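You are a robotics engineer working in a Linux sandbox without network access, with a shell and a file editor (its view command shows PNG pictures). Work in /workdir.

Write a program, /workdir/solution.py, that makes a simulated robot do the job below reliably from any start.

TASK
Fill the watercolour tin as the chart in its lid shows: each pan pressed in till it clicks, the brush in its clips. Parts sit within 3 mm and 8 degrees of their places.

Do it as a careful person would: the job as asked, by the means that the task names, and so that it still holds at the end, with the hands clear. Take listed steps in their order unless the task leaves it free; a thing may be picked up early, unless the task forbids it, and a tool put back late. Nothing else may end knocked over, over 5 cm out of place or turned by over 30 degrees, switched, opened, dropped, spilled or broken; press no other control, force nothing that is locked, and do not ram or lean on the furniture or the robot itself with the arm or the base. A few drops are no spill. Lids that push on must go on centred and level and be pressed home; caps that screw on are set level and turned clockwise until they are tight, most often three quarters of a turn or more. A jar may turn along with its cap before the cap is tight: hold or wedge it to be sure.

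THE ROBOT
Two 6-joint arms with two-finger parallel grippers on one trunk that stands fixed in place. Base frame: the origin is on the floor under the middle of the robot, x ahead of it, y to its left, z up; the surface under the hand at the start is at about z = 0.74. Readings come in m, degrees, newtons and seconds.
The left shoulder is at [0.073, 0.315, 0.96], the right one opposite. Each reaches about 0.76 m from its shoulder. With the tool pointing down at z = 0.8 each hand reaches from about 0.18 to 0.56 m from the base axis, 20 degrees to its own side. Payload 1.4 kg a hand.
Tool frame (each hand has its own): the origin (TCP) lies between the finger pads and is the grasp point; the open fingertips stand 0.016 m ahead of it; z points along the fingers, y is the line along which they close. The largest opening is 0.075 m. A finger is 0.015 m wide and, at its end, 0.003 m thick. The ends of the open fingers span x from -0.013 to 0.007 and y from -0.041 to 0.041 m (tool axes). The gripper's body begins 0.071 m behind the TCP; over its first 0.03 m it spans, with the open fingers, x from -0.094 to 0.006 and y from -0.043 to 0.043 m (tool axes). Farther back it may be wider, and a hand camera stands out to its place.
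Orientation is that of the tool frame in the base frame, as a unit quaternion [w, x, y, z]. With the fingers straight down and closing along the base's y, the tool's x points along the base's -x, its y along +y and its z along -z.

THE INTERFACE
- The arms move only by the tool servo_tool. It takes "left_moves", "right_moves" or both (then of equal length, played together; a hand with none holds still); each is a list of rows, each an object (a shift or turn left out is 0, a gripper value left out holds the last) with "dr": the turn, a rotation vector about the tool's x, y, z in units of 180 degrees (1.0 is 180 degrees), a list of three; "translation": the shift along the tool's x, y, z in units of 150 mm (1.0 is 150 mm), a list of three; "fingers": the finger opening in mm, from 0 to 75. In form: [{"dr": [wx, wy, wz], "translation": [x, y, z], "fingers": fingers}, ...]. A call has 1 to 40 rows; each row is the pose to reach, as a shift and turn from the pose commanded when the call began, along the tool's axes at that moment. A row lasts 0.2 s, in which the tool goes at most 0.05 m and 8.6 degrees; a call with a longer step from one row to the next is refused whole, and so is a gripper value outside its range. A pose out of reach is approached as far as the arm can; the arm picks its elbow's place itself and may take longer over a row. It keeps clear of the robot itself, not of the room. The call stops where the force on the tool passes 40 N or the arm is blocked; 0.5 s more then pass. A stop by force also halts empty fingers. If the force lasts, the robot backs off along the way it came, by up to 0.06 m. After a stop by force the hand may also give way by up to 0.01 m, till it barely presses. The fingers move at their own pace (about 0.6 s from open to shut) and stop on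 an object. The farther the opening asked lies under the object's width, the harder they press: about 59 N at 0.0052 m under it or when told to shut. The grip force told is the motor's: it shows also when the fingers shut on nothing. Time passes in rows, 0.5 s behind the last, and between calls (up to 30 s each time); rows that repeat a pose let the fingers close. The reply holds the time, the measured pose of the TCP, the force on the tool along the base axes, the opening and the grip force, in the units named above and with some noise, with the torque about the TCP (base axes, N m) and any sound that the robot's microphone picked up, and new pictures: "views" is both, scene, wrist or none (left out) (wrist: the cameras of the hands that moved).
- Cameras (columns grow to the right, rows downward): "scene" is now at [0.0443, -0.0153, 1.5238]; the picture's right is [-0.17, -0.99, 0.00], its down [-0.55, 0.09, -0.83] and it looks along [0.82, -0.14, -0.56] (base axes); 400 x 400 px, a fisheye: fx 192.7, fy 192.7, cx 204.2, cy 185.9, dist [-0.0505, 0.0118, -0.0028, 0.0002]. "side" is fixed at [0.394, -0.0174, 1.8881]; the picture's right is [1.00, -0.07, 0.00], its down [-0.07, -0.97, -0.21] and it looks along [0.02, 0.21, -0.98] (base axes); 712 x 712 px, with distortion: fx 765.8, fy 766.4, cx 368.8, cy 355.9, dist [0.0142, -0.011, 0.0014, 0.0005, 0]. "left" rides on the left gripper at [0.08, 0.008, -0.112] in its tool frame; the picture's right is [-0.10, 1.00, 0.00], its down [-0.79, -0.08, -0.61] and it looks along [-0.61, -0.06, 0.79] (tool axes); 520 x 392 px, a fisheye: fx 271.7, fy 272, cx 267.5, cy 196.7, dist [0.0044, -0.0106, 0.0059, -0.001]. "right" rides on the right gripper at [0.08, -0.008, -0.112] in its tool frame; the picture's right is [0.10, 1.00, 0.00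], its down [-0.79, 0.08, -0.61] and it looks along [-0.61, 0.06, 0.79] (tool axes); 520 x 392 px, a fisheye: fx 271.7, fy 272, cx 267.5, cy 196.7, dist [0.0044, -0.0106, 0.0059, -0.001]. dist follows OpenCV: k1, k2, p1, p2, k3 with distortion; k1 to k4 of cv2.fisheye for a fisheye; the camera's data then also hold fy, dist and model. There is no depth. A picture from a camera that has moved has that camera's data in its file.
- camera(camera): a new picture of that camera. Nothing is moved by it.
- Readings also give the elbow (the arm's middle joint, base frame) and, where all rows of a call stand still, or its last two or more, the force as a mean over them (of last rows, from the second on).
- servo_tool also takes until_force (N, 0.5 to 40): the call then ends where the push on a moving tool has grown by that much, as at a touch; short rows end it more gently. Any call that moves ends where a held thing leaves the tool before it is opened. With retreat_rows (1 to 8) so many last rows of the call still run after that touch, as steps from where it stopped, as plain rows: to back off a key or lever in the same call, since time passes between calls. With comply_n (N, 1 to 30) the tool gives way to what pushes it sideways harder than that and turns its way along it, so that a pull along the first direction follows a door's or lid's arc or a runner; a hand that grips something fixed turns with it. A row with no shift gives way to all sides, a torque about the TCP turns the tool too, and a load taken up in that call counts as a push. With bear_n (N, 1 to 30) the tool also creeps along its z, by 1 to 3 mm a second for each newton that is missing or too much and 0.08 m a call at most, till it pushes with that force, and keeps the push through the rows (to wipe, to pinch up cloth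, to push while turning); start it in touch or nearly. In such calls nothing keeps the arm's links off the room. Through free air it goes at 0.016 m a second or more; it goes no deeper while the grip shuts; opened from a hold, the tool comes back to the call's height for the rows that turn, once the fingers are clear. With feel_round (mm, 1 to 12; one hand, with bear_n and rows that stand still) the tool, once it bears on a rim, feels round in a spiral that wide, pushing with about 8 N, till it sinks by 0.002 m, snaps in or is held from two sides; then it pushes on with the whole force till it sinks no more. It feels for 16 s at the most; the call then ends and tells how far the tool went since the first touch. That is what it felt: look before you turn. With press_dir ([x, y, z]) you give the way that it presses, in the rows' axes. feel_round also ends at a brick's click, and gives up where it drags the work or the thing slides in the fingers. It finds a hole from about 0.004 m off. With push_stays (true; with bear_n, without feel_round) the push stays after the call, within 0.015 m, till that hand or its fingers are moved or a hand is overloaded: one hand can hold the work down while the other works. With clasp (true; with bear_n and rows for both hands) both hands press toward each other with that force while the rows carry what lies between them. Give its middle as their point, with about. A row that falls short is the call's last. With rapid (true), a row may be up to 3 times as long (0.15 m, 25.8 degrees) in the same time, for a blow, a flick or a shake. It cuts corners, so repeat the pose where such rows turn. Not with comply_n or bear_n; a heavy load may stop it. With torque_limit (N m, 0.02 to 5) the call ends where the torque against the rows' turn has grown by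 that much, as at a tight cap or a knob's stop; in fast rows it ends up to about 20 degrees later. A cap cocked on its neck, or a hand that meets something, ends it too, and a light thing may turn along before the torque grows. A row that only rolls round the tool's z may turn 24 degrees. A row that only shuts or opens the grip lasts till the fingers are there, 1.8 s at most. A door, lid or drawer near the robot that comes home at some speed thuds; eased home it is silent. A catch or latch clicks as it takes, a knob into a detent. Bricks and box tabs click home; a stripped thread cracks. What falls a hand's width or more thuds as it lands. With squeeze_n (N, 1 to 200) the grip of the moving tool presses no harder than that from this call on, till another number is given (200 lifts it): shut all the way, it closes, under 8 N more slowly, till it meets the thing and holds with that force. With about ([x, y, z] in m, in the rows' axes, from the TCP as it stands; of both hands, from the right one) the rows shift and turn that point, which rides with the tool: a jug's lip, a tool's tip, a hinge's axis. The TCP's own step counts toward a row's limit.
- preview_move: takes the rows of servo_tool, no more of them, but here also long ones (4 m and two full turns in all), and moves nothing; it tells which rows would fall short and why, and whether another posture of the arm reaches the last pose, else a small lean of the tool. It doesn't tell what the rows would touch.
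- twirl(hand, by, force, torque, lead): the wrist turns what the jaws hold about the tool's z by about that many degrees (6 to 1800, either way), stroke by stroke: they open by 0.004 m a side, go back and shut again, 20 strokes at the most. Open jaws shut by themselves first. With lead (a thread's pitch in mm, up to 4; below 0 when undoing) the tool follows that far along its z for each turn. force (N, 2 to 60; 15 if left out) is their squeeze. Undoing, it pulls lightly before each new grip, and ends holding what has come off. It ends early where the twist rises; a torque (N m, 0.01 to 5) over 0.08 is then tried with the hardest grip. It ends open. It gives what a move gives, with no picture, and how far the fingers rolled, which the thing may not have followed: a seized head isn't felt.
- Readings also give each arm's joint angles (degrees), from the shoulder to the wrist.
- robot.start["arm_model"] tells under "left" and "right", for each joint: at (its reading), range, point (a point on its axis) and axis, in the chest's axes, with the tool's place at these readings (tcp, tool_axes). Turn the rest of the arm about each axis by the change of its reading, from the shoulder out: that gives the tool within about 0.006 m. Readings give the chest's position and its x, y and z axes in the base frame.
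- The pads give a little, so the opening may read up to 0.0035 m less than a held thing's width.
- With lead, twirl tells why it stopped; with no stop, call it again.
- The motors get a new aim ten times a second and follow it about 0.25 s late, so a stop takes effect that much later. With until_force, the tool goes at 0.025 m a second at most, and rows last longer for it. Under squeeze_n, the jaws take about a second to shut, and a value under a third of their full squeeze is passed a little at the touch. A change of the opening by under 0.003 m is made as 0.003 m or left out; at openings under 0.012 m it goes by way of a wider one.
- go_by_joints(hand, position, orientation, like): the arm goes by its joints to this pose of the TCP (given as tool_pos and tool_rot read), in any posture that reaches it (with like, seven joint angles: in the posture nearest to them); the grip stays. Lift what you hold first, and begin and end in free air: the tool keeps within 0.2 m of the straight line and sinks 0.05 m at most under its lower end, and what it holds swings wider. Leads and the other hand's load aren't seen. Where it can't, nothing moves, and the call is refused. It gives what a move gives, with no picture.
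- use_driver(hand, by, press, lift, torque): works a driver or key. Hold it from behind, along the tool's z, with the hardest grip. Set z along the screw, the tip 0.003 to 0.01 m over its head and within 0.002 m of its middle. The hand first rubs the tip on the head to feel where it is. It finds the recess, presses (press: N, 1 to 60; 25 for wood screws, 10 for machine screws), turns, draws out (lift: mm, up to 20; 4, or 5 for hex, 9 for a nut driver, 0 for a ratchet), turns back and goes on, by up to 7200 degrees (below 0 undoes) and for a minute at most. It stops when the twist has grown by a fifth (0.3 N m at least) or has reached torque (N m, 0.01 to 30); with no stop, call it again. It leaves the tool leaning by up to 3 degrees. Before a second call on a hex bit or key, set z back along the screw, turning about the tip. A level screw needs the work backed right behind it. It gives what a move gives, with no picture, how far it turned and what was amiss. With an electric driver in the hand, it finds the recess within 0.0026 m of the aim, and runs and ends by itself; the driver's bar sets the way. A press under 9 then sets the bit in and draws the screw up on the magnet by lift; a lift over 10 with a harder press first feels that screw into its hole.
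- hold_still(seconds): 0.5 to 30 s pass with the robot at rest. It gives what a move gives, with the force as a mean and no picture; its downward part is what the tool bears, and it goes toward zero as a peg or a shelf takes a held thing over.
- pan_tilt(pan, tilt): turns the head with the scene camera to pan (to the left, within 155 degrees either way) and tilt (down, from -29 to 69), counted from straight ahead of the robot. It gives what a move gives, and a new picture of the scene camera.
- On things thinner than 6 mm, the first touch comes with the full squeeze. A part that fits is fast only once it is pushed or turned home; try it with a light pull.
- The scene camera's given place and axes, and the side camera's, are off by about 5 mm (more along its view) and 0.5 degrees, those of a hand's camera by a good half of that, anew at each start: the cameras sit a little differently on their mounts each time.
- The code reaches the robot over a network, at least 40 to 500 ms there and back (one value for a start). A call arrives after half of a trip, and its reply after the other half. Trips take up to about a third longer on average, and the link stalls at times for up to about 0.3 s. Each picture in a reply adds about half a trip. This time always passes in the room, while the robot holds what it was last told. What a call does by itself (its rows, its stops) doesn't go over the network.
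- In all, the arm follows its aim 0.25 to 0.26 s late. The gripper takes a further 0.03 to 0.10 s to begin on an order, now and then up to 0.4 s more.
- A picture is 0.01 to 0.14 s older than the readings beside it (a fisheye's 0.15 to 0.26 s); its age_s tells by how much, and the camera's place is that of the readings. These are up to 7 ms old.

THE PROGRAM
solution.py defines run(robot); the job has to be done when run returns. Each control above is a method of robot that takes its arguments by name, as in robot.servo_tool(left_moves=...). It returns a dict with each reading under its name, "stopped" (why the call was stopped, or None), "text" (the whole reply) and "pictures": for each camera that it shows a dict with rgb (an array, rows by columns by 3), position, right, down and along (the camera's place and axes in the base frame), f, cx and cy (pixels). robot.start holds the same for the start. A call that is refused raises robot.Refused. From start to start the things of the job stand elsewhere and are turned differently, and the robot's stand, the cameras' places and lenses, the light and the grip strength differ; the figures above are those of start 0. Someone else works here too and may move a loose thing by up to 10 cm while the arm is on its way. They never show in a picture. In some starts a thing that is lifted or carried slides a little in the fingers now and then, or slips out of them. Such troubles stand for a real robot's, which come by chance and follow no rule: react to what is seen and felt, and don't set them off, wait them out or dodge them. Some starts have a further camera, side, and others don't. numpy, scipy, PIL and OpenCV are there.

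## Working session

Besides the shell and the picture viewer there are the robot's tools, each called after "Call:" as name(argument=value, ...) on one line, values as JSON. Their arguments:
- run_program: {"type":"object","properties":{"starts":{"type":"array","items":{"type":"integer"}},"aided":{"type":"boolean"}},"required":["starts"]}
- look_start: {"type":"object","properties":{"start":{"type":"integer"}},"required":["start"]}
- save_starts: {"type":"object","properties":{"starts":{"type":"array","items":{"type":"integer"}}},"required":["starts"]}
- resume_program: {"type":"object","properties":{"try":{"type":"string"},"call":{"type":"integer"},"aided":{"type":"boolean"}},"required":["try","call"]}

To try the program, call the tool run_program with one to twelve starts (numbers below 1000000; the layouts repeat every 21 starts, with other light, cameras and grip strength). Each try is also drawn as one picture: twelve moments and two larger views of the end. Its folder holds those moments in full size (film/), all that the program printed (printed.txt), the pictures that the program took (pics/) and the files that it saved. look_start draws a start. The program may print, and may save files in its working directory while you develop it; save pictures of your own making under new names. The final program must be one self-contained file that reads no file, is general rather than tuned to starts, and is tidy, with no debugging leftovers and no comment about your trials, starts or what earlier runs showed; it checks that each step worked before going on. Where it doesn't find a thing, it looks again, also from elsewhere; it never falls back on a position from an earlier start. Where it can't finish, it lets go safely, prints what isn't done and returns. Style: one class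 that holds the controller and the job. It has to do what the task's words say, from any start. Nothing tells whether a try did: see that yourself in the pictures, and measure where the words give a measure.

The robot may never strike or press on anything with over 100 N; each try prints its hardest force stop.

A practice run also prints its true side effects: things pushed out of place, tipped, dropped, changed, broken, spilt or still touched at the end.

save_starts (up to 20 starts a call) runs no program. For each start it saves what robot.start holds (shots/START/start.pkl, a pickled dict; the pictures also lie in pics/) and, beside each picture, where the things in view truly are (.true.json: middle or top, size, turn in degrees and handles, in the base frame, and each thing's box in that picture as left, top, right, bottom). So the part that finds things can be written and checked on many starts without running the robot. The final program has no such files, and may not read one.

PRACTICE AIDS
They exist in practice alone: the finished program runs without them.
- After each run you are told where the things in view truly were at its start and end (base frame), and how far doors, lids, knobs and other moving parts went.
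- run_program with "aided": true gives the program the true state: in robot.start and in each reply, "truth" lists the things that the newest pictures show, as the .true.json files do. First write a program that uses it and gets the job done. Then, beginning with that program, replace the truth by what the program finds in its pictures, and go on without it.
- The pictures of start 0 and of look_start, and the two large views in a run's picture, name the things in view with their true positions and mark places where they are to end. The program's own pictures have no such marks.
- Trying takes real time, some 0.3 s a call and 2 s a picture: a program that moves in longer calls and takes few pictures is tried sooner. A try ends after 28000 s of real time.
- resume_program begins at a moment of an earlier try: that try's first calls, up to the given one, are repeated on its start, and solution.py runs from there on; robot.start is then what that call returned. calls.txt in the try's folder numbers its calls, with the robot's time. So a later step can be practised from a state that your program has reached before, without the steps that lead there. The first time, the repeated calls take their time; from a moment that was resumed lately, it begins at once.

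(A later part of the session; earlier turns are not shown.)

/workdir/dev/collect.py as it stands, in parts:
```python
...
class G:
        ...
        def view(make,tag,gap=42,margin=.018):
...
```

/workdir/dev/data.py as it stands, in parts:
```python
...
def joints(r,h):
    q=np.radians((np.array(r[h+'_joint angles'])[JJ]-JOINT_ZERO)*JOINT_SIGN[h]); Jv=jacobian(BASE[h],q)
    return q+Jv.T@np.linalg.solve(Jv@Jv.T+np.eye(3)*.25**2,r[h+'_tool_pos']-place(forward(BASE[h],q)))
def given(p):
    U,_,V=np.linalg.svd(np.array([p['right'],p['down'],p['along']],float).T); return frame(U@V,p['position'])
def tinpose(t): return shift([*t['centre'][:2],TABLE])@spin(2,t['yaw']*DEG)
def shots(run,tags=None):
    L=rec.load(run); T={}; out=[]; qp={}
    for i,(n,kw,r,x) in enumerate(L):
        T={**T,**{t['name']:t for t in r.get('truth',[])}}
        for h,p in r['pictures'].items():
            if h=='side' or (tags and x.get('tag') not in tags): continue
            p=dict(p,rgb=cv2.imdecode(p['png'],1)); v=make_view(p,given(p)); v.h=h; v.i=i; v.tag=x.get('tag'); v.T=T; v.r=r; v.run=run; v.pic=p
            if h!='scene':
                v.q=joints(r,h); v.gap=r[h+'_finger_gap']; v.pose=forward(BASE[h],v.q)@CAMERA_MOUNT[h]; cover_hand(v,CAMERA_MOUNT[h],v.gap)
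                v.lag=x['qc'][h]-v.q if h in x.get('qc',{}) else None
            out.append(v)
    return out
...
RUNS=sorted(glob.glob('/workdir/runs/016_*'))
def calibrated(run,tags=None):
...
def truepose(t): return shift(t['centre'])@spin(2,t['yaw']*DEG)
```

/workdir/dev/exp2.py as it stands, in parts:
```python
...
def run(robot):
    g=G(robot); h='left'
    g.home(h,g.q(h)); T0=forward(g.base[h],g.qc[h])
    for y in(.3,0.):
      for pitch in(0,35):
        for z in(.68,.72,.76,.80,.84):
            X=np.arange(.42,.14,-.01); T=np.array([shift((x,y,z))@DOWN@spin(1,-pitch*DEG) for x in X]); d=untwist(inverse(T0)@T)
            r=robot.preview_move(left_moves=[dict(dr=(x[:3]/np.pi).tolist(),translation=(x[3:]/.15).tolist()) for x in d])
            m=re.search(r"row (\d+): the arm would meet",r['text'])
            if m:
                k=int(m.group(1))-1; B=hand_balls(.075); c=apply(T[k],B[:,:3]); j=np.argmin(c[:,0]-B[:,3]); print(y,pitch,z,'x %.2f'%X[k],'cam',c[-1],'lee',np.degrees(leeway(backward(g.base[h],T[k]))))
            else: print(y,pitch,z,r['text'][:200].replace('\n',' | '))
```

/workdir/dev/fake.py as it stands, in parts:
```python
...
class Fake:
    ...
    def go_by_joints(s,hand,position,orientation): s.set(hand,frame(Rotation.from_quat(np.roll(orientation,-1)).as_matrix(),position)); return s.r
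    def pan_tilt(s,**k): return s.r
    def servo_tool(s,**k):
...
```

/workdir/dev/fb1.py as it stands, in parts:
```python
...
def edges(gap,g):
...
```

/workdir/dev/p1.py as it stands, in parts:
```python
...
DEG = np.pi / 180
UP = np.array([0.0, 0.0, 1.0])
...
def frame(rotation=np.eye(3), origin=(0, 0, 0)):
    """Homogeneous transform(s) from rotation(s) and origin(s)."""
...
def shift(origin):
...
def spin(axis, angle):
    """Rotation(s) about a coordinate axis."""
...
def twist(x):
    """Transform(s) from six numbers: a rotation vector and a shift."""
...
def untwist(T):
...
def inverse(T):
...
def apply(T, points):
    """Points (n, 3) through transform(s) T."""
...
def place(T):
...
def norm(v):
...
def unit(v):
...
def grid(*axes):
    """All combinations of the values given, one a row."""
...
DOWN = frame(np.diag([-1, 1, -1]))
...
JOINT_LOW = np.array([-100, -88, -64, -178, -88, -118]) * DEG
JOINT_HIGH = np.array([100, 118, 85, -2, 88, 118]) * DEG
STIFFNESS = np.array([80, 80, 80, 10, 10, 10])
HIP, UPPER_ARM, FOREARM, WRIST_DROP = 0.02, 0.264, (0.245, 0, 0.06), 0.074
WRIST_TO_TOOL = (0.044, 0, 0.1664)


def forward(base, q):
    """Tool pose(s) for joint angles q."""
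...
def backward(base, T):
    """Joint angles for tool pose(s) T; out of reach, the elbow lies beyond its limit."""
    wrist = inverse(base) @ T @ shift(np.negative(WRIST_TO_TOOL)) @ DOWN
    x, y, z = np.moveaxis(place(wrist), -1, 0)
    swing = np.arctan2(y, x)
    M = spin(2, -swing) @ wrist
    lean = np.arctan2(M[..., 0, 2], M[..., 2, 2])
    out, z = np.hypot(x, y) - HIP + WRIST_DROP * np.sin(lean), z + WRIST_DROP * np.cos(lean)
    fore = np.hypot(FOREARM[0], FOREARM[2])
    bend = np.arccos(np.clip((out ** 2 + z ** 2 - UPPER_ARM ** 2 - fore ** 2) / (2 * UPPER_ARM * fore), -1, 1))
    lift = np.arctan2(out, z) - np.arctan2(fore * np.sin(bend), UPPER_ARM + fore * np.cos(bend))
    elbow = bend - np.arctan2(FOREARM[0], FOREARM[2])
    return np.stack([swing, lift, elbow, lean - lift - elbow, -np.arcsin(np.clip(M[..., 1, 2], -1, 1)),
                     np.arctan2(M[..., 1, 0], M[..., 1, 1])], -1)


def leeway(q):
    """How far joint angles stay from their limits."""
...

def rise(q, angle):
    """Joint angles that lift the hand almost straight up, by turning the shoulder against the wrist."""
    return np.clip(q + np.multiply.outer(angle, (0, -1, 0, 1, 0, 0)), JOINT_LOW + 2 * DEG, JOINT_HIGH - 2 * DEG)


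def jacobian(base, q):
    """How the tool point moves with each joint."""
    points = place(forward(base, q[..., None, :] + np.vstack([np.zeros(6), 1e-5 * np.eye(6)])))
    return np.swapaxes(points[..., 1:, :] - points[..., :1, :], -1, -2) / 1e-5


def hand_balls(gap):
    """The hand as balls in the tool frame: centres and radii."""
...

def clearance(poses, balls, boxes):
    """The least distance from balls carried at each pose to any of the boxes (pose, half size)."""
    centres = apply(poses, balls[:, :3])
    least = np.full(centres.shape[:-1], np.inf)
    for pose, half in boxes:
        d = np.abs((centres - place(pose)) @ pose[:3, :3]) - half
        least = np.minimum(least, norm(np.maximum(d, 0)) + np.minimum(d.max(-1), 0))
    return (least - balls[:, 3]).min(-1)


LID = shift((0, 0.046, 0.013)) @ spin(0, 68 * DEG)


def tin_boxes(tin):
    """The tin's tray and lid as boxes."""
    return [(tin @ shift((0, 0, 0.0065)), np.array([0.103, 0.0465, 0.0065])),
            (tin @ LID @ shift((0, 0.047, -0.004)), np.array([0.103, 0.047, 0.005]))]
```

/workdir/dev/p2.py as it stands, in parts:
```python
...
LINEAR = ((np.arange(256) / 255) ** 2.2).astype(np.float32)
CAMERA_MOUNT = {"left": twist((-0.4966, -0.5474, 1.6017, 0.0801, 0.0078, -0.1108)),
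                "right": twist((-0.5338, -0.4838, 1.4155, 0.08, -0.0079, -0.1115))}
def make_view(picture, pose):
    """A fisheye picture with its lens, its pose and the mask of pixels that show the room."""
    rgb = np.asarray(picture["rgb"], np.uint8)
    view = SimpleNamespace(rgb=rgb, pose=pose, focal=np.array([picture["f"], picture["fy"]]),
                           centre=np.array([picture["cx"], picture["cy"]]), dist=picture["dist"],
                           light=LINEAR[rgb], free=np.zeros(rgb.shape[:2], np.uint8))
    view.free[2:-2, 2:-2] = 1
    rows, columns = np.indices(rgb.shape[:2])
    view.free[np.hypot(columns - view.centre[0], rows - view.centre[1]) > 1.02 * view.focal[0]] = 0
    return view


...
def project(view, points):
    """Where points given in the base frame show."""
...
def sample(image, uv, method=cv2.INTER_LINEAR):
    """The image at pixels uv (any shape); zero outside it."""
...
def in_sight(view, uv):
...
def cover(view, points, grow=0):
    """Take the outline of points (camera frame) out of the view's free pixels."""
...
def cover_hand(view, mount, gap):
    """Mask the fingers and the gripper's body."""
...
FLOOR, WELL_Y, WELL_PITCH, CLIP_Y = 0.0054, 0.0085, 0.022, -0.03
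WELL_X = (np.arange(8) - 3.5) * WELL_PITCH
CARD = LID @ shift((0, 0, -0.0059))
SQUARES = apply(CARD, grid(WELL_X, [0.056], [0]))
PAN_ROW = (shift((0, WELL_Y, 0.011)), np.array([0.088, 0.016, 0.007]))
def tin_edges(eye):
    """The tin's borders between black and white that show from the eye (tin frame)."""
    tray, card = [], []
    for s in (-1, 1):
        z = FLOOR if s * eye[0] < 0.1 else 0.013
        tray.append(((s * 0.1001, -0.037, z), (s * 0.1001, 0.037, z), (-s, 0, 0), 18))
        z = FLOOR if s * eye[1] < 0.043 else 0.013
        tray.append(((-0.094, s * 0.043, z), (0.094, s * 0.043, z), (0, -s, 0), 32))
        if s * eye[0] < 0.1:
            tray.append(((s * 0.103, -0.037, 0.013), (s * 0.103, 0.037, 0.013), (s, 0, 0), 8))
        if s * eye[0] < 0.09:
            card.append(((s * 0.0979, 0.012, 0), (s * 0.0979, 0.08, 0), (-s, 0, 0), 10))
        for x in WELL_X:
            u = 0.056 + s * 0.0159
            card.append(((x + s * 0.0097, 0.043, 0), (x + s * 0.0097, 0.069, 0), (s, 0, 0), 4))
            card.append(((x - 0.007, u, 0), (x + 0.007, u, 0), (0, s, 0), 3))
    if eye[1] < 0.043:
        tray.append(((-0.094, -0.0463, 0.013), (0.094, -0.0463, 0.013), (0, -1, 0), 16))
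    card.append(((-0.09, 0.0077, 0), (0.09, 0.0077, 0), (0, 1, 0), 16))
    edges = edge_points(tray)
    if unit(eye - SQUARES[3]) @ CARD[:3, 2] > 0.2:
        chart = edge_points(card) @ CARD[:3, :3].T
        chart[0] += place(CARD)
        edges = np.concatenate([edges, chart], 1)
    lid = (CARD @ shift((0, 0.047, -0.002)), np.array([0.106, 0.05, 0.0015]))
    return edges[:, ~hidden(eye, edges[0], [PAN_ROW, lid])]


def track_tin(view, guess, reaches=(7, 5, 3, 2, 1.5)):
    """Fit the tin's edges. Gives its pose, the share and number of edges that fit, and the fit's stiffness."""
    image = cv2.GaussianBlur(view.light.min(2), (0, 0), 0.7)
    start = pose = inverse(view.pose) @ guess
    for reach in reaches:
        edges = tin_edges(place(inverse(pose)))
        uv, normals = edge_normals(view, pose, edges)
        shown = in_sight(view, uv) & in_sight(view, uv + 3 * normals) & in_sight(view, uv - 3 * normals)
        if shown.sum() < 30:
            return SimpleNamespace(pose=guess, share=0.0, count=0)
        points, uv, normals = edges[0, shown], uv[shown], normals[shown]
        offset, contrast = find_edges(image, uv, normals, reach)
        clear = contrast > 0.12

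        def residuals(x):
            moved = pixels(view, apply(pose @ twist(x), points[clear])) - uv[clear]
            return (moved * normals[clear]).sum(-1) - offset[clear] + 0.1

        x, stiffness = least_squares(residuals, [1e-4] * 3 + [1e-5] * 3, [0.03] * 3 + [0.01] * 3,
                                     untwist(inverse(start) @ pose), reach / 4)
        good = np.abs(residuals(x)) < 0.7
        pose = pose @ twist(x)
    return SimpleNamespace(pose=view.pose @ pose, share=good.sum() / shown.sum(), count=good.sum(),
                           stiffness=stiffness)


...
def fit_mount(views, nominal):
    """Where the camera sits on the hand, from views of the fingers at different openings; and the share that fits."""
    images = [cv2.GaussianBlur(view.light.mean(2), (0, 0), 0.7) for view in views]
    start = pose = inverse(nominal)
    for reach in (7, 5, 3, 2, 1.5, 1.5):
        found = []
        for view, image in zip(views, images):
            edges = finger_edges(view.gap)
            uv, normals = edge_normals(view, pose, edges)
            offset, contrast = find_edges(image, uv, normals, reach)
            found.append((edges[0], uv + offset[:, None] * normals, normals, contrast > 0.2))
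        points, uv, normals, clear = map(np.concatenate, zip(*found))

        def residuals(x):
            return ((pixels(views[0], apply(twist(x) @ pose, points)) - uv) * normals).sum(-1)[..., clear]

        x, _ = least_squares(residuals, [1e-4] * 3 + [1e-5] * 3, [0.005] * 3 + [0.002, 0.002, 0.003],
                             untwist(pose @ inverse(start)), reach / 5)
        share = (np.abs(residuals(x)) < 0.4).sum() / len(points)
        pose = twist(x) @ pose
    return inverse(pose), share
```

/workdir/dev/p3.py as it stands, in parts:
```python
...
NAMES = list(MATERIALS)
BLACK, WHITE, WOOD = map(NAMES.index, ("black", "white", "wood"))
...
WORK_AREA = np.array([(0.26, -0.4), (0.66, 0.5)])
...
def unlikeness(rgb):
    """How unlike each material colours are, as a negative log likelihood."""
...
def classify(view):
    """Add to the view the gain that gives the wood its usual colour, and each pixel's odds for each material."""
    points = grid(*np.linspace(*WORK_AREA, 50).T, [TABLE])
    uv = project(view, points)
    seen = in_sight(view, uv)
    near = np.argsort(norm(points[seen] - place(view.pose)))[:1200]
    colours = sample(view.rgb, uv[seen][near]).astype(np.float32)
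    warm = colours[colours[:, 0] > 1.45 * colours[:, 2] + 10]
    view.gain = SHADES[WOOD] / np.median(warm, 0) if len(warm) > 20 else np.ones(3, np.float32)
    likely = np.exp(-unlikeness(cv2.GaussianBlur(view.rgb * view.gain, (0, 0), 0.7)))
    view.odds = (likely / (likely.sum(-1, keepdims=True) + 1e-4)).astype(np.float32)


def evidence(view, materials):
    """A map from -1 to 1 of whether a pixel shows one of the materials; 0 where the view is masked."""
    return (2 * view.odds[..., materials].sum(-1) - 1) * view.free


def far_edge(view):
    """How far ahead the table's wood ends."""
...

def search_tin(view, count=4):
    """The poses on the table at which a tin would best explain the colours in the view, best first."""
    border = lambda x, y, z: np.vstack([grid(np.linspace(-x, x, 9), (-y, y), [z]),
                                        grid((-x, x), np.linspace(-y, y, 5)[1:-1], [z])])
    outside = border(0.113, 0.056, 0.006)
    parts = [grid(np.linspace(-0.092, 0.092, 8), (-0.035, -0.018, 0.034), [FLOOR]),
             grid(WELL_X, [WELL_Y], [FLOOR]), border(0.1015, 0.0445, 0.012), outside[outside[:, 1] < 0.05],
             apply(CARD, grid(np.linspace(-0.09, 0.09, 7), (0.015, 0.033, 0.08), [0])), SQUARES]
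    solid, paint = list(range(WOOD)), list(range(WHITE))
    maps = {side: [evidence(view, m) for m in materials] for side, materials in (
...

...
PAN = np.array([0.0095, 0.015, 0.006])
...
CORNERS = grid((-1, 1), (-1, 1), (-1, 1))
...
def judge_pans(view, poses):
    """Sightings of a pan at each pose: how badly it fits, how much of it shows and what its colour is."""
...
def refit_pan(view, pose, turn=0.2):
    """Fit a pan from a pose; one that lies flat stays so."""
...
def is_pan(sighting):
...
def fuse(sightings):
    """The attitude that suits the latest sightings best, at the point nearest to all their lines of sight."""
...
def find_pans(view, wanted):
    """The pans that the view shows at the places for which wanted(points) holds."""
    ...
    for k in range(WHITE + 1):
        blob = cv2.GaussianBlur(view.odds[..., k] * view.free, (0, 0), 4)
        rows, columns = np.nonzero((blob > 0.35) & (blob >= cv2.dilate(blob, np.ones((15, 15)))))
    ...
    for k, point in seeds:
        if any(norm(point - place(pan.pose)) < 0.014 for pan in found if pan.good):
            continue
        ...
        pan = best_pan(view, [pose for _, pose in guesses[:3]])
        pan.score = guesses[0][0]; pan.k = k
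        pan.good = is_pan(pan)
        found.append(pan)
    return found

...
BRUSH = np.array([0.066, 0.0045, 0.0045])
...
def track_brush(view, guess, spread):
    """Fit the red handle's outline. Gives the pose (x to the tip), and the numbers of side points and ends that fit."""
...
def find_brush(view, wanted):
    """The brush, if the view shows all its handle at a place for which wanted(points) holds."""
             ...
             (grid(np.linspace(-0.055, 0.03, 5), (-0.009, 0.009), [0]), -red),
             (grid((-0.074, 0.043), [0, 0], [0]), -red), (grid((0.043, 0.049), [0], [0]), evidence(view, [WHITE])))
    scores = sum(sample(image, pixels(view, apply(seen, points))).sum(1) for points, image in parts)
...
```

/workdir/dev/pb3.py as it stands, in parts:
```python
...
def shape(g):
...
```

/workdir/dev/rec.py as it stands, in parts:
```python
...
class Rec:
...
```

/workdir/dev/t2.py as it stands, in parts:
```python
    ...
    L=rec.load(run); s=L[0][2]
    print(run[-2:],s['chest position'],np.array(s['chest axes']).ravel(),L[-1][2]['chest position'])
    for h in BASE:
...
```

```bash
cd /workdir; python3 - <<'E'
s=open('dev/p1.py').read()
a=s.index("def rise(q, angle):"); b=s.index("def jacobian")
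s=s[:a]+'''def rise(q, height):
    """Joint angles that lift the hand almost straight up, by turning the shoulder against the wrist."""
    wrist = 1j * UPPER_ARM * np.exp(-1j * q[..., 1]) + complex(*FOREARM[::2]) * np.exp(-1j * (q[..., 1] + q[..., 2]))
    angle = np.arcsin(np.clip((wrist.imag + height) / np.abs(wrist), -0.9, 0.9)) - np.angle(wrist)
    return np.clip(q + angle[..., None] * (0, -1, 0, 1, 0, 0), JOINT_LOW + 3 * DEG, JOINT_HIGH - 3 * DEG)


def usual_lag(q):
    """How far each joint's aim lies from the joint while it turns backwards (first row) and forwards."""
    reach = norm(place(forward(np.eye(4), q))[:2])
    return (np.outer((-1, 1), (0.62, 0.6 + 2.6 * reach, 0.95, 1.45, 1.1, 0.9)) - (0, 0.25, 0, 0, 0, 0)) * DEG


'''+s[b:]
a=s.index("def clearance")
s=s[:a]+'''def clearance(poses, balls, boxes):
    """The distance from each ball, carried at each pose, to the nearest of the boxes (pose, half size)."""
    centres = apply(poses, balls[:, :3]).astype(np.float32)
    least = np.full(centres.shape[:-1], np.inf)
    for pose, half in boxes:
        outside = np.abs(apply(inverse(pose), centres)) - half
        least = np.minimum(least, norm(np.maximum(outside, 0)))
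    return least - balls[:, 3]


def pinches(yaws, pitches, depth):
    """Tool poses that pinch a thing at its middle from above, the fingertips reaching down to z = depth."""
    yaw, pitch = grid(yaws, pitches).T * DEG
    tools = spin(2, yaw) @ DOWN @ spin(1, -pitch) @ shift(np.outer(np.sin(pitch), (-0.005, 0, 0)) - (0.001, 0, 0.0135))
    tips = apply(tools, [(0.0065, 0, 0.016), (-0.004, 0, 0.016)])[..., 2].min(1)
    return shift(np.outer(depth - tips, UP)) @ tools


LID = shift((0, 0.046, 0.013)) @ spin(0, 68 * DEG)


def tin_boxes(tin):
    """The tin's tray and lid as boxes."""
    return [(tin @ shift((0, 0, 0.0065)), np.array([0.103, 0.0465, 0.0065])),
            (tin @ LID @ shift((0, 0.047, -0.004)), np.array([0.103, 0.047, 0.005]))]
'''
s=s.replace('''STIFFNESS = np.array([80, 80, 80, 10, 10, 10])
''','''STIFFNESS = np.array([80, 80, 80, 10, 10, 10])
PLAY = np.array([0.2, 0.05, 0.03, 0.13, 0.15, 0.09]) * DEG
DEAD_BAND = np.array([0.4, 1.3, 0.8, 1.0, 0.8, 0.8]) * DEG
''')
s=s.replace("centres = apply(poses, balls[:, :3]).astype(np.float32)","centres = apply(poses, balls[:, :3])")
open('dev/p1.py','w').write(s)

s=open('dev/p2.py').read()
s=s.replace("light=LINEAR[rgb], free=","free=").replace("view.light.min(2)","LINEAR[view.rgb.min(2)]").replace("view.light.mean(2)","LINEAR[view.rgb].mean(2)")
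s=s.replace('''    """Fit the tin's edges. Gives its pose, the share and number of edges that fit, and the fit's stiffness."""''','''    """Fit the tin's edges. Gives its pose, how many edges show and fit, the fit's stiffness and whether it is good."""''')
s=s.replace("return SimpleNamespace(pose=guess, share=0.0, count=0)","return SimpleNamespace(pose=guess, shown=0, count=0, good=False)")
s=s.replace('''    return SimpleNamespace(pose=view.pose @ pose, share=good.sum() / shown.sum(), count=good.sum(),
                           stiffness=stiffness)''','''    ends = np.abs(points[:, 0]) > 0.1
    return SimpleNamespace(pose=view.pose @ pose, shown=len(points), count=good.sum(), stiffness=stiffness,
                           good=good.sum() > max(0.6 * len(points), 50)
                           and good[ends[clear]].sum() > max(0.5 * ends.sum(), 5))''')
open('dev/p2.py','w').write(s)

s=open('dev/p3.py').read()
s=s.replace("view.odds = (likely / (likely.sum(-1, keepdims=True) + 1e-4)).astype(np.float32)","view.odds = (255 * likely / (likely.sum(-1, keepdims=True) + 1e-4)).astype(np.uint8)")
s=s.replace("return (2 * view.odds[..., materials].sum(-1) - 1) * view.free","return (view.odds[..., materials].sum(-1, dtype=np.float32) / 127.5 - 1) * view.free")
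s=s.replace("blob = cv2.GaussianBlur(view.odds[..., k] * view.free, (0, 0), 4)","blob = cv2.GaussianBlur(view.odds[..., k] * view.free / np.float32(255), (0, 0), 4)")
s=s.replace(" for pan in found if pan.good)"," for pan in found)")
s=s.replace('''        pan.score = guesses[0][0]; pan.k = k
        pan.good = is_pan(pan)
        found.append(pan)
''','''        if is_pan(pan):
            found.append(pan)
''')
s=s.replace('''(grid((-0.074, 0.043), [0, 0], [0]), -red), (grid((0.043, 0.049), [0], [0]), evidence(view, [WHITE])))''','''(grid((-0.074, 0.043), [0, 0], [0]), -red), (grid((0.042, 0.048), [0], [0]), evidence(view, [WHITE])),
             (grid((0.056, 0.059), [0], [0]), evidence(view, [NAMES.index("brown")])))''')
s=s.replace('''def search_tin(view''','''def paint_costs(view, poses):
    """For the small patch around each pose, how much worse each paint explains its colour than the best one does."""
    uv = project(view, apply(poses, grid((-0.004, 0, 0.004), (-0.007, 0, 0.007), [0])))
    costs = unlikeness(np.median(sample(view.rgb, uv), 1) * view.gain)[:, :WHITE]
    return np.minimum(costs - costs.min(1, keepdims=True), 8) * in_sight(view, uv).all(1)[:, None]


def search_tin(view''')
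open('dev/p3.py','w').write(s)
E
cat > /tmp/a.py <<'E'
import sys; sys.path.insert(0,'/workdir/dev')
from data import *
from p3 import *
for run in RUNS:
    tot=0; C=[]
    for v in calibrated(run,('tin','well','survey')):
        classify(v); f=track_tin(v,tinpose(v.T['watercolour tin'])); card=f.pose@CARD; fac=unit(place(v.pose)-place(card))@card[:3,2]
        s=''
        if f.good and fac>.3:
            P=card@shift(grid(WELL_X,[.056],[0])); c=paint_costs(v,P); tot=tot+c; s=''.join(str(k) if r.any() else '-' for k,r in zip(c.argmin(1),c))
            uv=project(v,place(P))
            if in_sight(v,uv).all(): C.append(sample(v.rgb,uv)*v.gain)
        print(v.tag[0],f.shown,'%.2f'%(f.count/max(f.shown,1)),'+' if f.good else 'X','%.1f'%fac,s,end=' | ')
    print('\n',run[-2:],linear_sum_assignment(tot)[1],np.sort(tot,1)[:,1]-np.sort(tot,1)[:,0]); print(np.median(C,0).astype(int).tolist() if C else '')
E
python3 /tmp/a.py
```

```text
s 0 0.00 X -0.4  | s 0 0.00 X -0.5  | s 0 0.00 X -0.5  | t 141 0.89 + 1.0 -----567 | t 244 1.00 + 0.3  | t 94 0.83 + 0.9 -------- | t 151 0.99 + 0.3 01234--- | t 117 0.82 + 0.9 -------- | w 166 0.91 X 0.5  | w 149 0.90 + 0.5 ----4567 | w 163 0.93 + 0.4 06234--- | s 0 0.00 X 0.8  | s 71 0.89 + 0.8 -------- | s 0 0.00 X 1.0  | t 156 0.87 + 0.9 ---345-- | t 147 0.84 + 0.9 -------- | t 168 0.82 + 0.9 --234--- | t 106 0.86 + 0.8 -------- | t 173 0.86 + 0.4 ---34567 | w 148 0.91 + 0.5 01234--- | w 178 0.83 + 0.4 012345-- | w 121 0.93 + 0.4 06------ | 
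 27 [0 1 2 3 4 5 6 7] [36.98  7.14 39.44 51.57 64.   39.29 16.13 15.6 ]

s 0 0.00 X -0.6  | s 0 0.00 X -0.6  | s 0 0.00 X -0.7  | t 122 0.93 + 0.5 01------ | t 103 0.95 + 0.5 01------ | t 121 0.92 + 0.2  | t 155 0.97 + 0.5 0123---- | t 96 0.95 + 0.7 01------ | w 173 0.86 + 0.5 --234567 | w 170 0.86 + 0.5 --234567 | w 167 0.89 + 0.4 01234--- | s 0 0.00 X 0.8  | s 61 0.79 X 0.6  | s 55 0.73 X 0.8  | t 149 0.89 + 0.8 01------ | t 105 0.96 + 0.3  | t 95 0.97 + 0.6 -------- | t 70 0.89 + 0.8 -------- | t 86 1.00 + 0.5 -------- | w 154 0.94 + 0.4 0123---- | w 130 0.95 + 0.4 012----- | w 130 0.95 + 0.4 012----- | 
 28 [0 1 2 3 4 5 6 7] [72.   29.45 56.   38.41 24.   16.    8.25 13.99]

s 71 0.96 + 0.0  | s 145 0.87 + 0.4 --234567 | s 56 0.96 + 0.6 -------- | t 0 0.00 X -0.3  | t 68 0.72 X 0.3  | t 116 0.93 + 0.4 -------7 | t 65 0.88 + 0.5 -------- | t 96 0.96 + 0.7 ------67 | w 76 0.99 + 0.5 ------67 | w 152 0.92 X 0.5  | w 166 0.86 X 0.5  | s 69 0.90 + 0.1  | s 49 1.00 X 0.4  | s 99 0.99 + 0.0  | t 139 0.95 + 0.6 01------ | t 77 1.00 + 0.3 0------- | t 84 1.00 + 0.4 01------ | t 123 0.92 + 0.6 01------ | t 83 0.82 + 0.4 0------- | w 132 0.97 + 0.3 012----- | w 178 0.85 X 0.5  | w 113 0.99 + 0.5 012----- | 
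 30 [0 1 2 3 4 5 6 7] [56.   24.4  24.    8.    8.    8.   20.21 30.69]

s 0 0.00 X -0.5  | s 0 0.00 X -0.2  | s 68 0.78 + -0.2  | t 0 0.00 X -0.4  | t 81 0.95 + 0.3 0------- | t 0 0.00 X -0.4  | t 0 0.00 X -0.4  | t 0 0.00 X -0.0  | w 136 0.97 + 0.4 0123---- | w 168 0.96 + 0.4 012345-- | w 162 0.84 + 0.6 --234567 | s 105 0.95 + 0.5 -------- | s 0 0.00 X 0.7  | s 0 0.00 X 0.8  | t 105 0.90 + 0.8 0------- | t 72 0.89 + 0.7 0------- | t 158 0.89 + 0.9 ---345-- | t 149 0.89 + 0.9 -------- | t 218 0.93 + 0.4 01234567 | w 155 0.98 X 0.6  | w 116 0.97 + 0.4 01------ | w 158 0.93 + 0.6 --244577 | 
 34 [0 1 2 3 4 5 6 7] [56.   21.95 40.   38.89 40.   37.64 13.78 20.44]
[[299, 257, 7], [287, 143, 28], [233, 43, 42], [116, 59, 164], [46, 84, 201], [45, 149, 67], [141, 81, 40], [45, 43, 42]]
s 190 0.81 + 0.9 01234567 | s 196 0.83 + 0.9 -1234567 | s 35 0.63 X 1.0  | t 115 0.84 + 0.9 -------- | t 105 0.92 + 0.6 -------7 | t 105 0.93 + 0.8 -------7 | t 90 0.28 X 0.6  | t 135 0.86 + 0.8 ----45-- | w 138 0.78 + 0.2  | w 174 0.82 + 0.2  | w 176 0.83 + 0.3  | s 0 0.00 X -0.5  | s 54 0.78 X -0.1  | s 0 0.00 X -0.4  | t 82 0.94 + 0.1  | t 173 0.85 + 0.5 --234--- | t 84 0.98 + 0.0  | t 225 0.88 + 0.4 012345-7 | t 185 0.86 + 0.4 -123456- | w 71 0.92 + 0.1  | w 90 0.94 + 0.1  | w 69 0.93 + 0.1  | 
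 36 [0 1 2 3 4 5 6 7] [16.   19.14 40.   34.13 48.   40.   21.39 39.8 ]
[[220, 173, 21], [217, 99, 27], [180, 38, 34], [96, 52, 109], [46, 66, 137], [41, 104, 47], [101, 57, 33], [37, 31, 28]]
s 32 0.81 X -0.3  | s 0 0.00 X -0.4  | s 0 0.00 X -0.5  | t 0 0.00 X -0.5  | t 216 0.92 + 0.2  | t 133 0.91 + 0.5 ----45-- | t 64 0.84 + 0.3 -------- | t 0 0.00 X -0.3  | w 164 0.91 + 0.5 -123456- | w 121 0.94 + 0.4 012----- | w 152 0.84 + 0.6 ---34567 | s 222 0.76 + 0.7 --234567 | s 132 0.93 + 0.5 -------- | s 149 0.84 + 0.4 -------- | t 135 0.80 + 0.8 ----4567 | t 152 0.76 + 0.8 ---3456- | t 170 0.85 + 0.7 0----567 | t 101 0.85 + 0.6 0------- | t 80 0.91 + 0.5 -------- | w 119 0.87 + 0.4 012----- | w 144 0.86 + 0.4 0123---- | w 110 0.90 + 0.4 01------ | 
 37 [0 1 2 3 4 5 6 7] [48.   10.54 40.   38.77 48.   56.   39.36 29.95]
```

```bash
cd /workdir; python3 - <<'E'
s=open('dev/p2.py').read()
s=s.replace('''    """Fit the tin's edges. Gives its pose, how many edges show and fit, the fit's stiffness and whether it is good."""''','''    """Fit the tin's edges. The fit is good if most of them match, and sure if those of an end do too."""''')
s=s.replace("shown=0, count=0, good=False)","shown=0, count=0, good=False, sure=False)")
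s=s.replace('''    ends = np.abs(points[:, 0]) > 0.1
    return SimpleNamespace(pose=view.pose @ pose, shown=len(points), count=good.sum(), stiffness=stiffness,
                           good=good.sum() > max(0.6 * len(points), 50)
                           and good[ends[clear]].sum() > max(0.5 * ends.sum(), 5))''','''    fit = SimpleNamespace(pose=view.pose @ pose, shown=len(points), count=good.sum(), stiffness=stiffness)
    ends = np.abs(points[:, 0]) > 0.1
    fit.good = fit.count > max(0.6 * fit.shown, 40)
    fit.sure = fit.good and good[ends[clear]].sum() > max(0.5 * ends.sum(), 5)
    return fit''')
s=s.replace("SQUARES = apply(CARD, grid(WELL_X, [0.056], [0]))","SQUARES = CARD @ shift(grid(WELL_X, [0.056], [0]))\nWELLS = shift(grid(WELL_X, [WELL_Y], [0.011]))\nCLIPS = shift((0, CLIP_Y, 0.011))")
s=s.replace("unit(eye - SQUARES[3])","unit(eye - place(SQUARES[3]))")
open('dev/p2.py','w').write(s)
s=open('dev/p3.py').read()
s=s.replace("(0.015, 0.033, 0.08), [0])), SQUARES]","(0.015, 0.033, 0.08), [0])), place(SQUARES)]")
a=s.index("def paint_costs"); b=s.index("def search_tin")
s=s[:a]+'''def paint_costs(view, poses):
    """How much worse than the best one each paint explains the patch at each pose, lit like the white beside it."""
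    spots = grid((-0.004, 0, 0.004), (-0.003, 0, 0.003), [0])
    uv = project(view, apply(poses[:, None] @ shift([(0, 0, 0), (0, -0.0235, 0)]), spots))
    patch, white = np.median(sample(view.rgb, uv), 2).swapaxes(0, 1) * view.gain
    costs = unlikeness(patch * (225 / white.mean(1, keepdims=True).clip(110, 280)))[:, :WHITE]
    return np.minimum(costs - costs.min(1, keepdims=True), 8) * in_sight(view, uv).all((1, 2))[:, None]


'''+s[b:]
open('dev/p3.py','w').write(s)
E
sed -i 's/P=card@shift(grid(WELL_X,\[.056\],\[0\]))/P=f.pose@SQUARES/; s/print(v.tag\[0\].*/print(s.strip("-"),end=" ")/' /tmp/a.py; python3 /tmp/a.py
```

```text
   567   01234  234567 4567 01234    345 34 234  34567 01234 012345 012 
 27 [0 1 2 3 4 5 6 7] [40.   24.16 56.   69.97 80.   46.71 22.25 21.4 ]

   01 01  0123 01 234567 34567 01234    01  6   0123 012 012 
 28 [0 1 2 3 4 5 6 7] [72.   42.68 48.   38.31 24.   16.   18.34 11.8 ]

 234567    7  67 67 34567 34567    01-----7 0 01 01 0 012 0123456 012 
 30 [0 1 2 3 4 5 6 7] [64.   41.25 32.   30.93 32.   32.   24.14 49.97]

    0    0123 012345 234567    0 0 345 4 01234567 01234 01 244577 
 34 [0 1 2 3 4 5 6 7] [64.   32.06 48.   46.89 56.   37.76 12.25 19.93]
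[[299, 257, 7], [287, 143, 28], [233, 43, 42], [116, 59, 164], [46, 84, 201], [45, 149, 67], [141, 81, 40], [45, 43, 42]]
01234567 234567  45 7 7  45        1234  012345-7 123456    
 36 [0 1 2 3 4 5 6 7] [16.   25.88 40.   37.15 56.   48.   12.67 32.97]
[[220, 173, 21], [217, 99, 27], [180, 38, 34], [96, 52, 109], [46, 66, 137], [41, 104, 47], [101, 57, 33], [37, 31, 28]]
     45   123456 012 34567 234567   4567 3456 0----567 0 7 012 0123 01 
 37 [0 1 2 3 4 5 6 7] [48.   28.99 40.   39.24 48.   56.   28.94 33.65]
```

```bash
cd /workdir; cat > dev/p4.py <<'E'
from p3 import *


# ---------------------------------------------------------------- the job

BRUSH_SLOT = 8
GOALS = np.concatenate([WELLS, [CLIPS]])
PAN_TURNS, BRUSH_TURNS = spin(2, [0, np.pi]), spin(0, np.arange(0, 360, 10) * DEG)
PAN_GRASPS = pinches((0, 90), np.arange(-30, 46, 5), 0.0005)
DEEP_GRASPS = pinches((0, 90, 180, 270), np.arange(-40, 51, 5), -0.002)
BRUSH_GRASPS = pinches((0, 180), np.arange(-15, 41, 5), -0.003)
# Ways of setting a pan down (turns about its x and y), and what speaks against each.
POSTURES = np.array([(0, 0, 0), (90, 0, 14), (-90, 0, 14), (0, 90, 10), (0, -90, 10)]
                    + [(s * a * k, s * a * (1 - k), a / 15) for a in (20, 35) for s in (-1, 1) for k in (0, 1)])
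TIN_PARTS = ([(shift((0, s * 0.0445, 0.0065)), np.array([0.103, 0.0015, 0.0065])) for s in (-1, 1)]
             + [(shift((s * 0.1015, 0, 0.0065)), np.array([0.0015, 0.046, 0.0065])) for s in (-1, 1)]
             + [(shift((0, WELL_Y, 0.0045)), np.array([0.089, 0.0175, 0.0045]))])
ROBOT_BODY = [(shift((0, 0, 0.5)), np.array([0.155, 1, 0.355])), (shift((0, 0, 1)), np.array([0.11, 1, 1]))]
# What is estimated: for each arm six joint offsets and a twist of its base, then the tin's x, y and heading.
ARM_STATE = {"left": slice(0, 12), "right": slice(12, 24)}
ARM_UNITS = np.array([DEG] * 9 + [0.001] * 3)
ARM_MEAN = ARM_UNITS * (0, 0.3, 0.3, 0, 0, 0, 0, -0.45, 0, 0, 0, 1.5)
ARM_SPREAD = ARM_UNITS * (0.55, 0.4, 0.5, 1.8, 1.6, 1.8, 0.3, 0.3, 0.05, 12, 8, 1.5)
ARM_NOISE = np.diag([0.2 * DEG] * 3 + [0.0006] * 3) ** 2


def tin_pose(state):
    return shift(state[..., -3:] * (1, 1, 0) + TABLE * UP) @ spin(2, state[..., -1])


def nearest_turn(pose, turns, other):
    """Of the poses in which a thing looks the same, the one turned most like the other."""
    options = pose @ turns
    return options[(options[:, :3, :3] * other[:3, :3]).sum((1, 2)).argmax()]


def width(thing, grasp):
    return 2 * thing.half[np.abs(grasp[:3, 1]).argmax()]


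class Job:
    """Moves the arms, keeps track of the things on the table and fills the tin."""

    def __init__(self, robot):
        self.robot, self.reply = robot, robot.start
        self.base = {hand: shift(np.add(robot.start["chest position"], at)) for hand, at in SHOULDER.items()}
        self.mount, self.aim, self.lag = dict(CAMERA_MOUNT), {}, {}
        self.state = np.r_[ARM_MEAN, ARM_MEAN, 0, 0, 0]
        self.doubt = np.diag(np.r_[ARM_SPREAD, ARM_SPREAD, 1, 1, 1]) ** 2
        self.hand, self.load, self.clicks = None, None, 0
        self.edge, self.chart = WORK_AREA[1, 0], np.zeros((len(WELLS), WHITE))
        self.pans, self.brush, self.lookouts = [], None, []
        self.seated, self.tries = set(), np.zeros(len(GOALS), int)

    # ------------------------------------------------------------ where the arms are

    @property
    def tin(self):
        return tin_pose(self.state)

    def joints(self, hand):
        """The joint angles, sharpened by the tool's position and corrected for the joints' play."""
        q = (np.delete(self.reply[hand + "_joint angles"], 2) - JOINT_ZERO) * JOINT_SIGN[hand] * DEG
        slopes = jacobian(self.base[hand], q)
        off = self.reply[hand + "_tool_pos"] - place(forward(self.base[hand], q))
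        q += slopes.T @ np.linalg.solve(slopes @ slopes.T + np.eye(3) / 16, off)
        return q - PLAY * np.clip((self.aim.get(hand, q) - q) / DEAD_BAND, -1, 1)

    def tool(self, hand, q=None, state=None):
        """Where the tool truly is at joint angles q."""
        x = (self.state if state is None else state)[..., ARM_STATE[hand]]
        return forward(self.base[hand] @ twist(x[..., 6:]), (self.joints(hand) if q is None else q) + x[..., :6])

    def reach(self, hand, poses):
        """The joint angles that truly bring the tool to the poses."""
        x = self.state[ARM_STATE[hand]]
        return backward(self.base[hand] @ twist(x[6:]), poses) - x[:6]

    def learn(self, residuals, noise, gate=np.inf):
        """Improve the estimate of the arms and the tin by one Kalman step, unless the residuals are implausible."""
        r = residuals(self.state + 1e-6 * np.eye(len(self.state) + 1, len(self.state), -1))
        slopes = (r[1:] - r[0]).T / 1e-6
        weight = np.linalg.inv(slopes @ self.doubt @ slopes.T + noise)
        if r[0] @ weight @ r[0] > gate:
            return False
        gain = self.doubt @ slopes.T @ weight
        self.state = self.state - gain @ r[0]
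        self.doubt = self.doubt - gain @ slopes @ self.doubt
        self.doubt = (self.doubt + self.doubt.T) / 2
        return True

    # ------------------------------------------------------------ moving

    def anchor(self, hand):
        """Command the pose that the hand has, so that its aim is known."""
        self.aim[hand] = self.joints(hand)
        pose = forward(self.base[hand], self.aim[hand])
        self.reply = self.robot.go_by_joints(
            hand=hand, position=place(pose).tolist(), like=list(self.reply[hand + "_joint angles"]),
            orientation=np.roll(Rotation.from_matrix(pose[:3, :3]).as_quat(), 1).tolist())

    def play(self, aims, fingers=None, picture=False):
        """Send the working arm through a list of aims for its joints, in rows as short as need be."""
        hand, path = self.hand, [self.aim[self.hand]]
        for aim in np.clip(aims, JOINT_LOW, JOINT_HIGH):
            poses = forward(self.base[hand], np.linspace(path[-1], aim, 9))
            steps = untwist(inverse(poses[:-1]) @ poses[1:])
            count = int(8 * max(norm(steps[:, 3:]).max() / 0.044, norm(steps[:, :3]).max() / (7.7 * DEG))) + 1
            path += list(np.linspace(path[-1], aim, count + 1)[1:])
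        while len(path) > 1:
            part, path = np.array(path[:41]), path[40:]
            poses = forward(self.base[hand], part)
            rows = [{"dr": (x[:3] / np.pi).tolist(), "translation": (x[3:] / 0.15).tolist()}
                    for x in untwist(inverse(poses[0]) @ poses[1:])]
            if fingers is not None:
                rows[0]["fingers"] = float(min(1000 * fingers, 75))
            self.reply = self.robot.servo_tool(**{hand + "_moves": rows},
                                               views="wrist" if picture and len(path) < 2 else "none")
            self.aim[hand] = part[-1]
            self.clicks += any(word in str(self.reply.get("heard")) for word in ("snap", "click"))
            if self.reply["stopped"] or "out of reach" in self.reply["text"]:
                del self.aim[hand]
                self.aim[hand] = self.joints(hand)
                raise RuntimeError(self.reply["stopped"] or "the arm fell short of its pose")

    def grip(self, opening):
        self.play([self.aim[self.hand]], opening)

    def lifted(self, q):
        """The joint angles raised till the hand and its load clear everything on and around the table."""
        balls = hand_balls(0.05)
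        lowest = (apply(self.tool(self.hand, q), balls[:, :3])[:, 2] - balls[:, 3]).min()
        return rise(q, max(SAFE_HEIGHT + (0.012 if self.load else 0) - lowest, 0))

    def follow(self, path, **options):
        """Move through joint angles, each joint's aim leading it by as much as it lags."""
        q = self.joints(self.hand)
        lead, aims = self.aim[self.hand] - q, []
        for before, after in zip([q] + path, path):
            lead = np.where(np.abs(after - before) > 0.2 * DEG, np.choose(after > before, usual_lag(after)), lead)
            aims.append(after + lead)
        self.lag = usual_lag(path[-1])
        self.play(aims + aims[-1:], **options)

    def climb(self, q):
        """The way from joint angles straight up to a safe height."""
        return list(np.linspace(q, self.lifted(q), 5))

    def travel(self, q, **options):
        """Go up, across and straight down to joint angles."""
        up, down = self.climb(self.joints(self.hand)), self.climb(q)[::-1]
        across = [self.lifted(between) for between in np.linspace(up[-1], down[0], 6)[1:-1]]
        if np.abs(up[-1] - down[0]).max() < 3 * DEG:
            across = []
        self.follow(up[1:] + across + down, **options)

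    def use(self, hand):
        """Make this the working hand, after putting the other one out of the way."""
        if self.hand not in (hand, None):
            self.travel(np.array([42 if self.hand == "left" else -42, 5, 12, -17, 0, 0]) * DEG)
        self.hand = hand

    def step(self, target, held, height=0.0, **options):
        """Bring a frame that rides with the tool finely to a height above the target.

        The swing and the elbow stick and slip, so the other joints make up for their small errors.
        """
        hand, fine = self.hand, [1, 3, 4, 5]
        q, ideal = self.joints(hand), self.reach(hand, target @ inverse(held))
        if leeway(ideal) < -DEG:
            raise RuntimeError("the place has gone out of reach")
        goal = np.where(np.abs(ideal - q) > np.array([0.5, 0, 1.5, 0, 0, 0]) * DEG, ideal, q)
        for _ in range(3):
            poses = self.tool(hand, goal + np.vstack([np.zeros(6), 1e-5 * np.eye(6)[fine]])) @ held
            errors = np.c_[place(poses) - place(target) - height * UP, untwist(poses @ inverse(target))[:, 2]]
            goal[fine] -= np.linalg.solve((errors[1:] - errors[0]).T / 1e-5, errors[0])
        way = goal - q
        moving = np.abs(way) > 0.04 * DEG
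        lead = np.where(moving, np.choose(way > 0, self.lag), self.lag.mean(0))
        ready = q + 0.8 * lead + 0.2 * self.lag.mean(0)
        count = 3 + int(np.abs(way).max() / DEG)
        self.play([(self.aim[hand] + ready) / 2, *np.linspace(ready, goal + lead, count), goal + lead], **options)
        now = self.joints(hand)
        stuck = np.abs(now - q) < 0.03 * DEG
        change = np.where(stuck, way + 0.05 * DEG * np.sign(way), (goal - now) / 2).clip(-0.3 * DEG, 0.3 * DEG)
        self.lag[(way > 0).astype(int), np.arange(6)] += change * moving

    def push(self, q):
        """How far the joints' aims must lead them for each newton that the hand is to press down."""
        return -jacobian(self.base[self.hand], q)[..., 2, :] / STIFFNESS

    def press(self):
        """Press straight down, harder and harder till something clicks, and ease off. Tells whether it clicked."""
        rest, q, clicks = self.aim[self.hand], self.joints(self.hand), self.clicks
        push = self.push(q)
        most = ((10.3 * DEG - (rest - q) * np.sign(push)) / (np.abs(push) + 1e-9)).min()
        for force in np.unique(np.minimum((8, 14, 19, 24), most)):
            self.play(np.linspace(self.aim[self.hand], rest + force * push, 5)[[1, 2, 3, 4, 4]])
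            if self.clicks > clicks:
                break
        self.play(np.linspace(self.aim[self.hand], self.joints(self.hand), 7)[1:])
        return self.clicks > clicks

    # ------------------------------------------------------------ looking

    def view(self):
        """The working hand's latest picture, with the hand masked."""
        hand = self.hand
        view = make_view(self.reply["pictures"][hand], self.tool(hand) @ self.mount[hand])
        view.gap = self.reply[hand + "_finger_gap"]
        cover_hand(view, self.mount[hand], view.gap)
        classify(view)
        return view

    def head_view(self):
        self.reply = self.robot.pan_tilt(pan=0, tilt=62)
        picture = self.reply["pictures"]["scene"]
        axes = Rotation.from_matrix(np.array([picture["right"], picture["down"], picture["along"]]).T)
        view = make_view(picture, frame(axes.as_matrix(), picture["position"]))
        classify(view)
        return view

    def look_at(self, point, roll=0.0, lean=0, fingers=0.075):
        """A view of a point from a safe height, with the hand leaning outwards no more than it must."""
        point = np.array([point[0], point[1], TABLE + 0.01])
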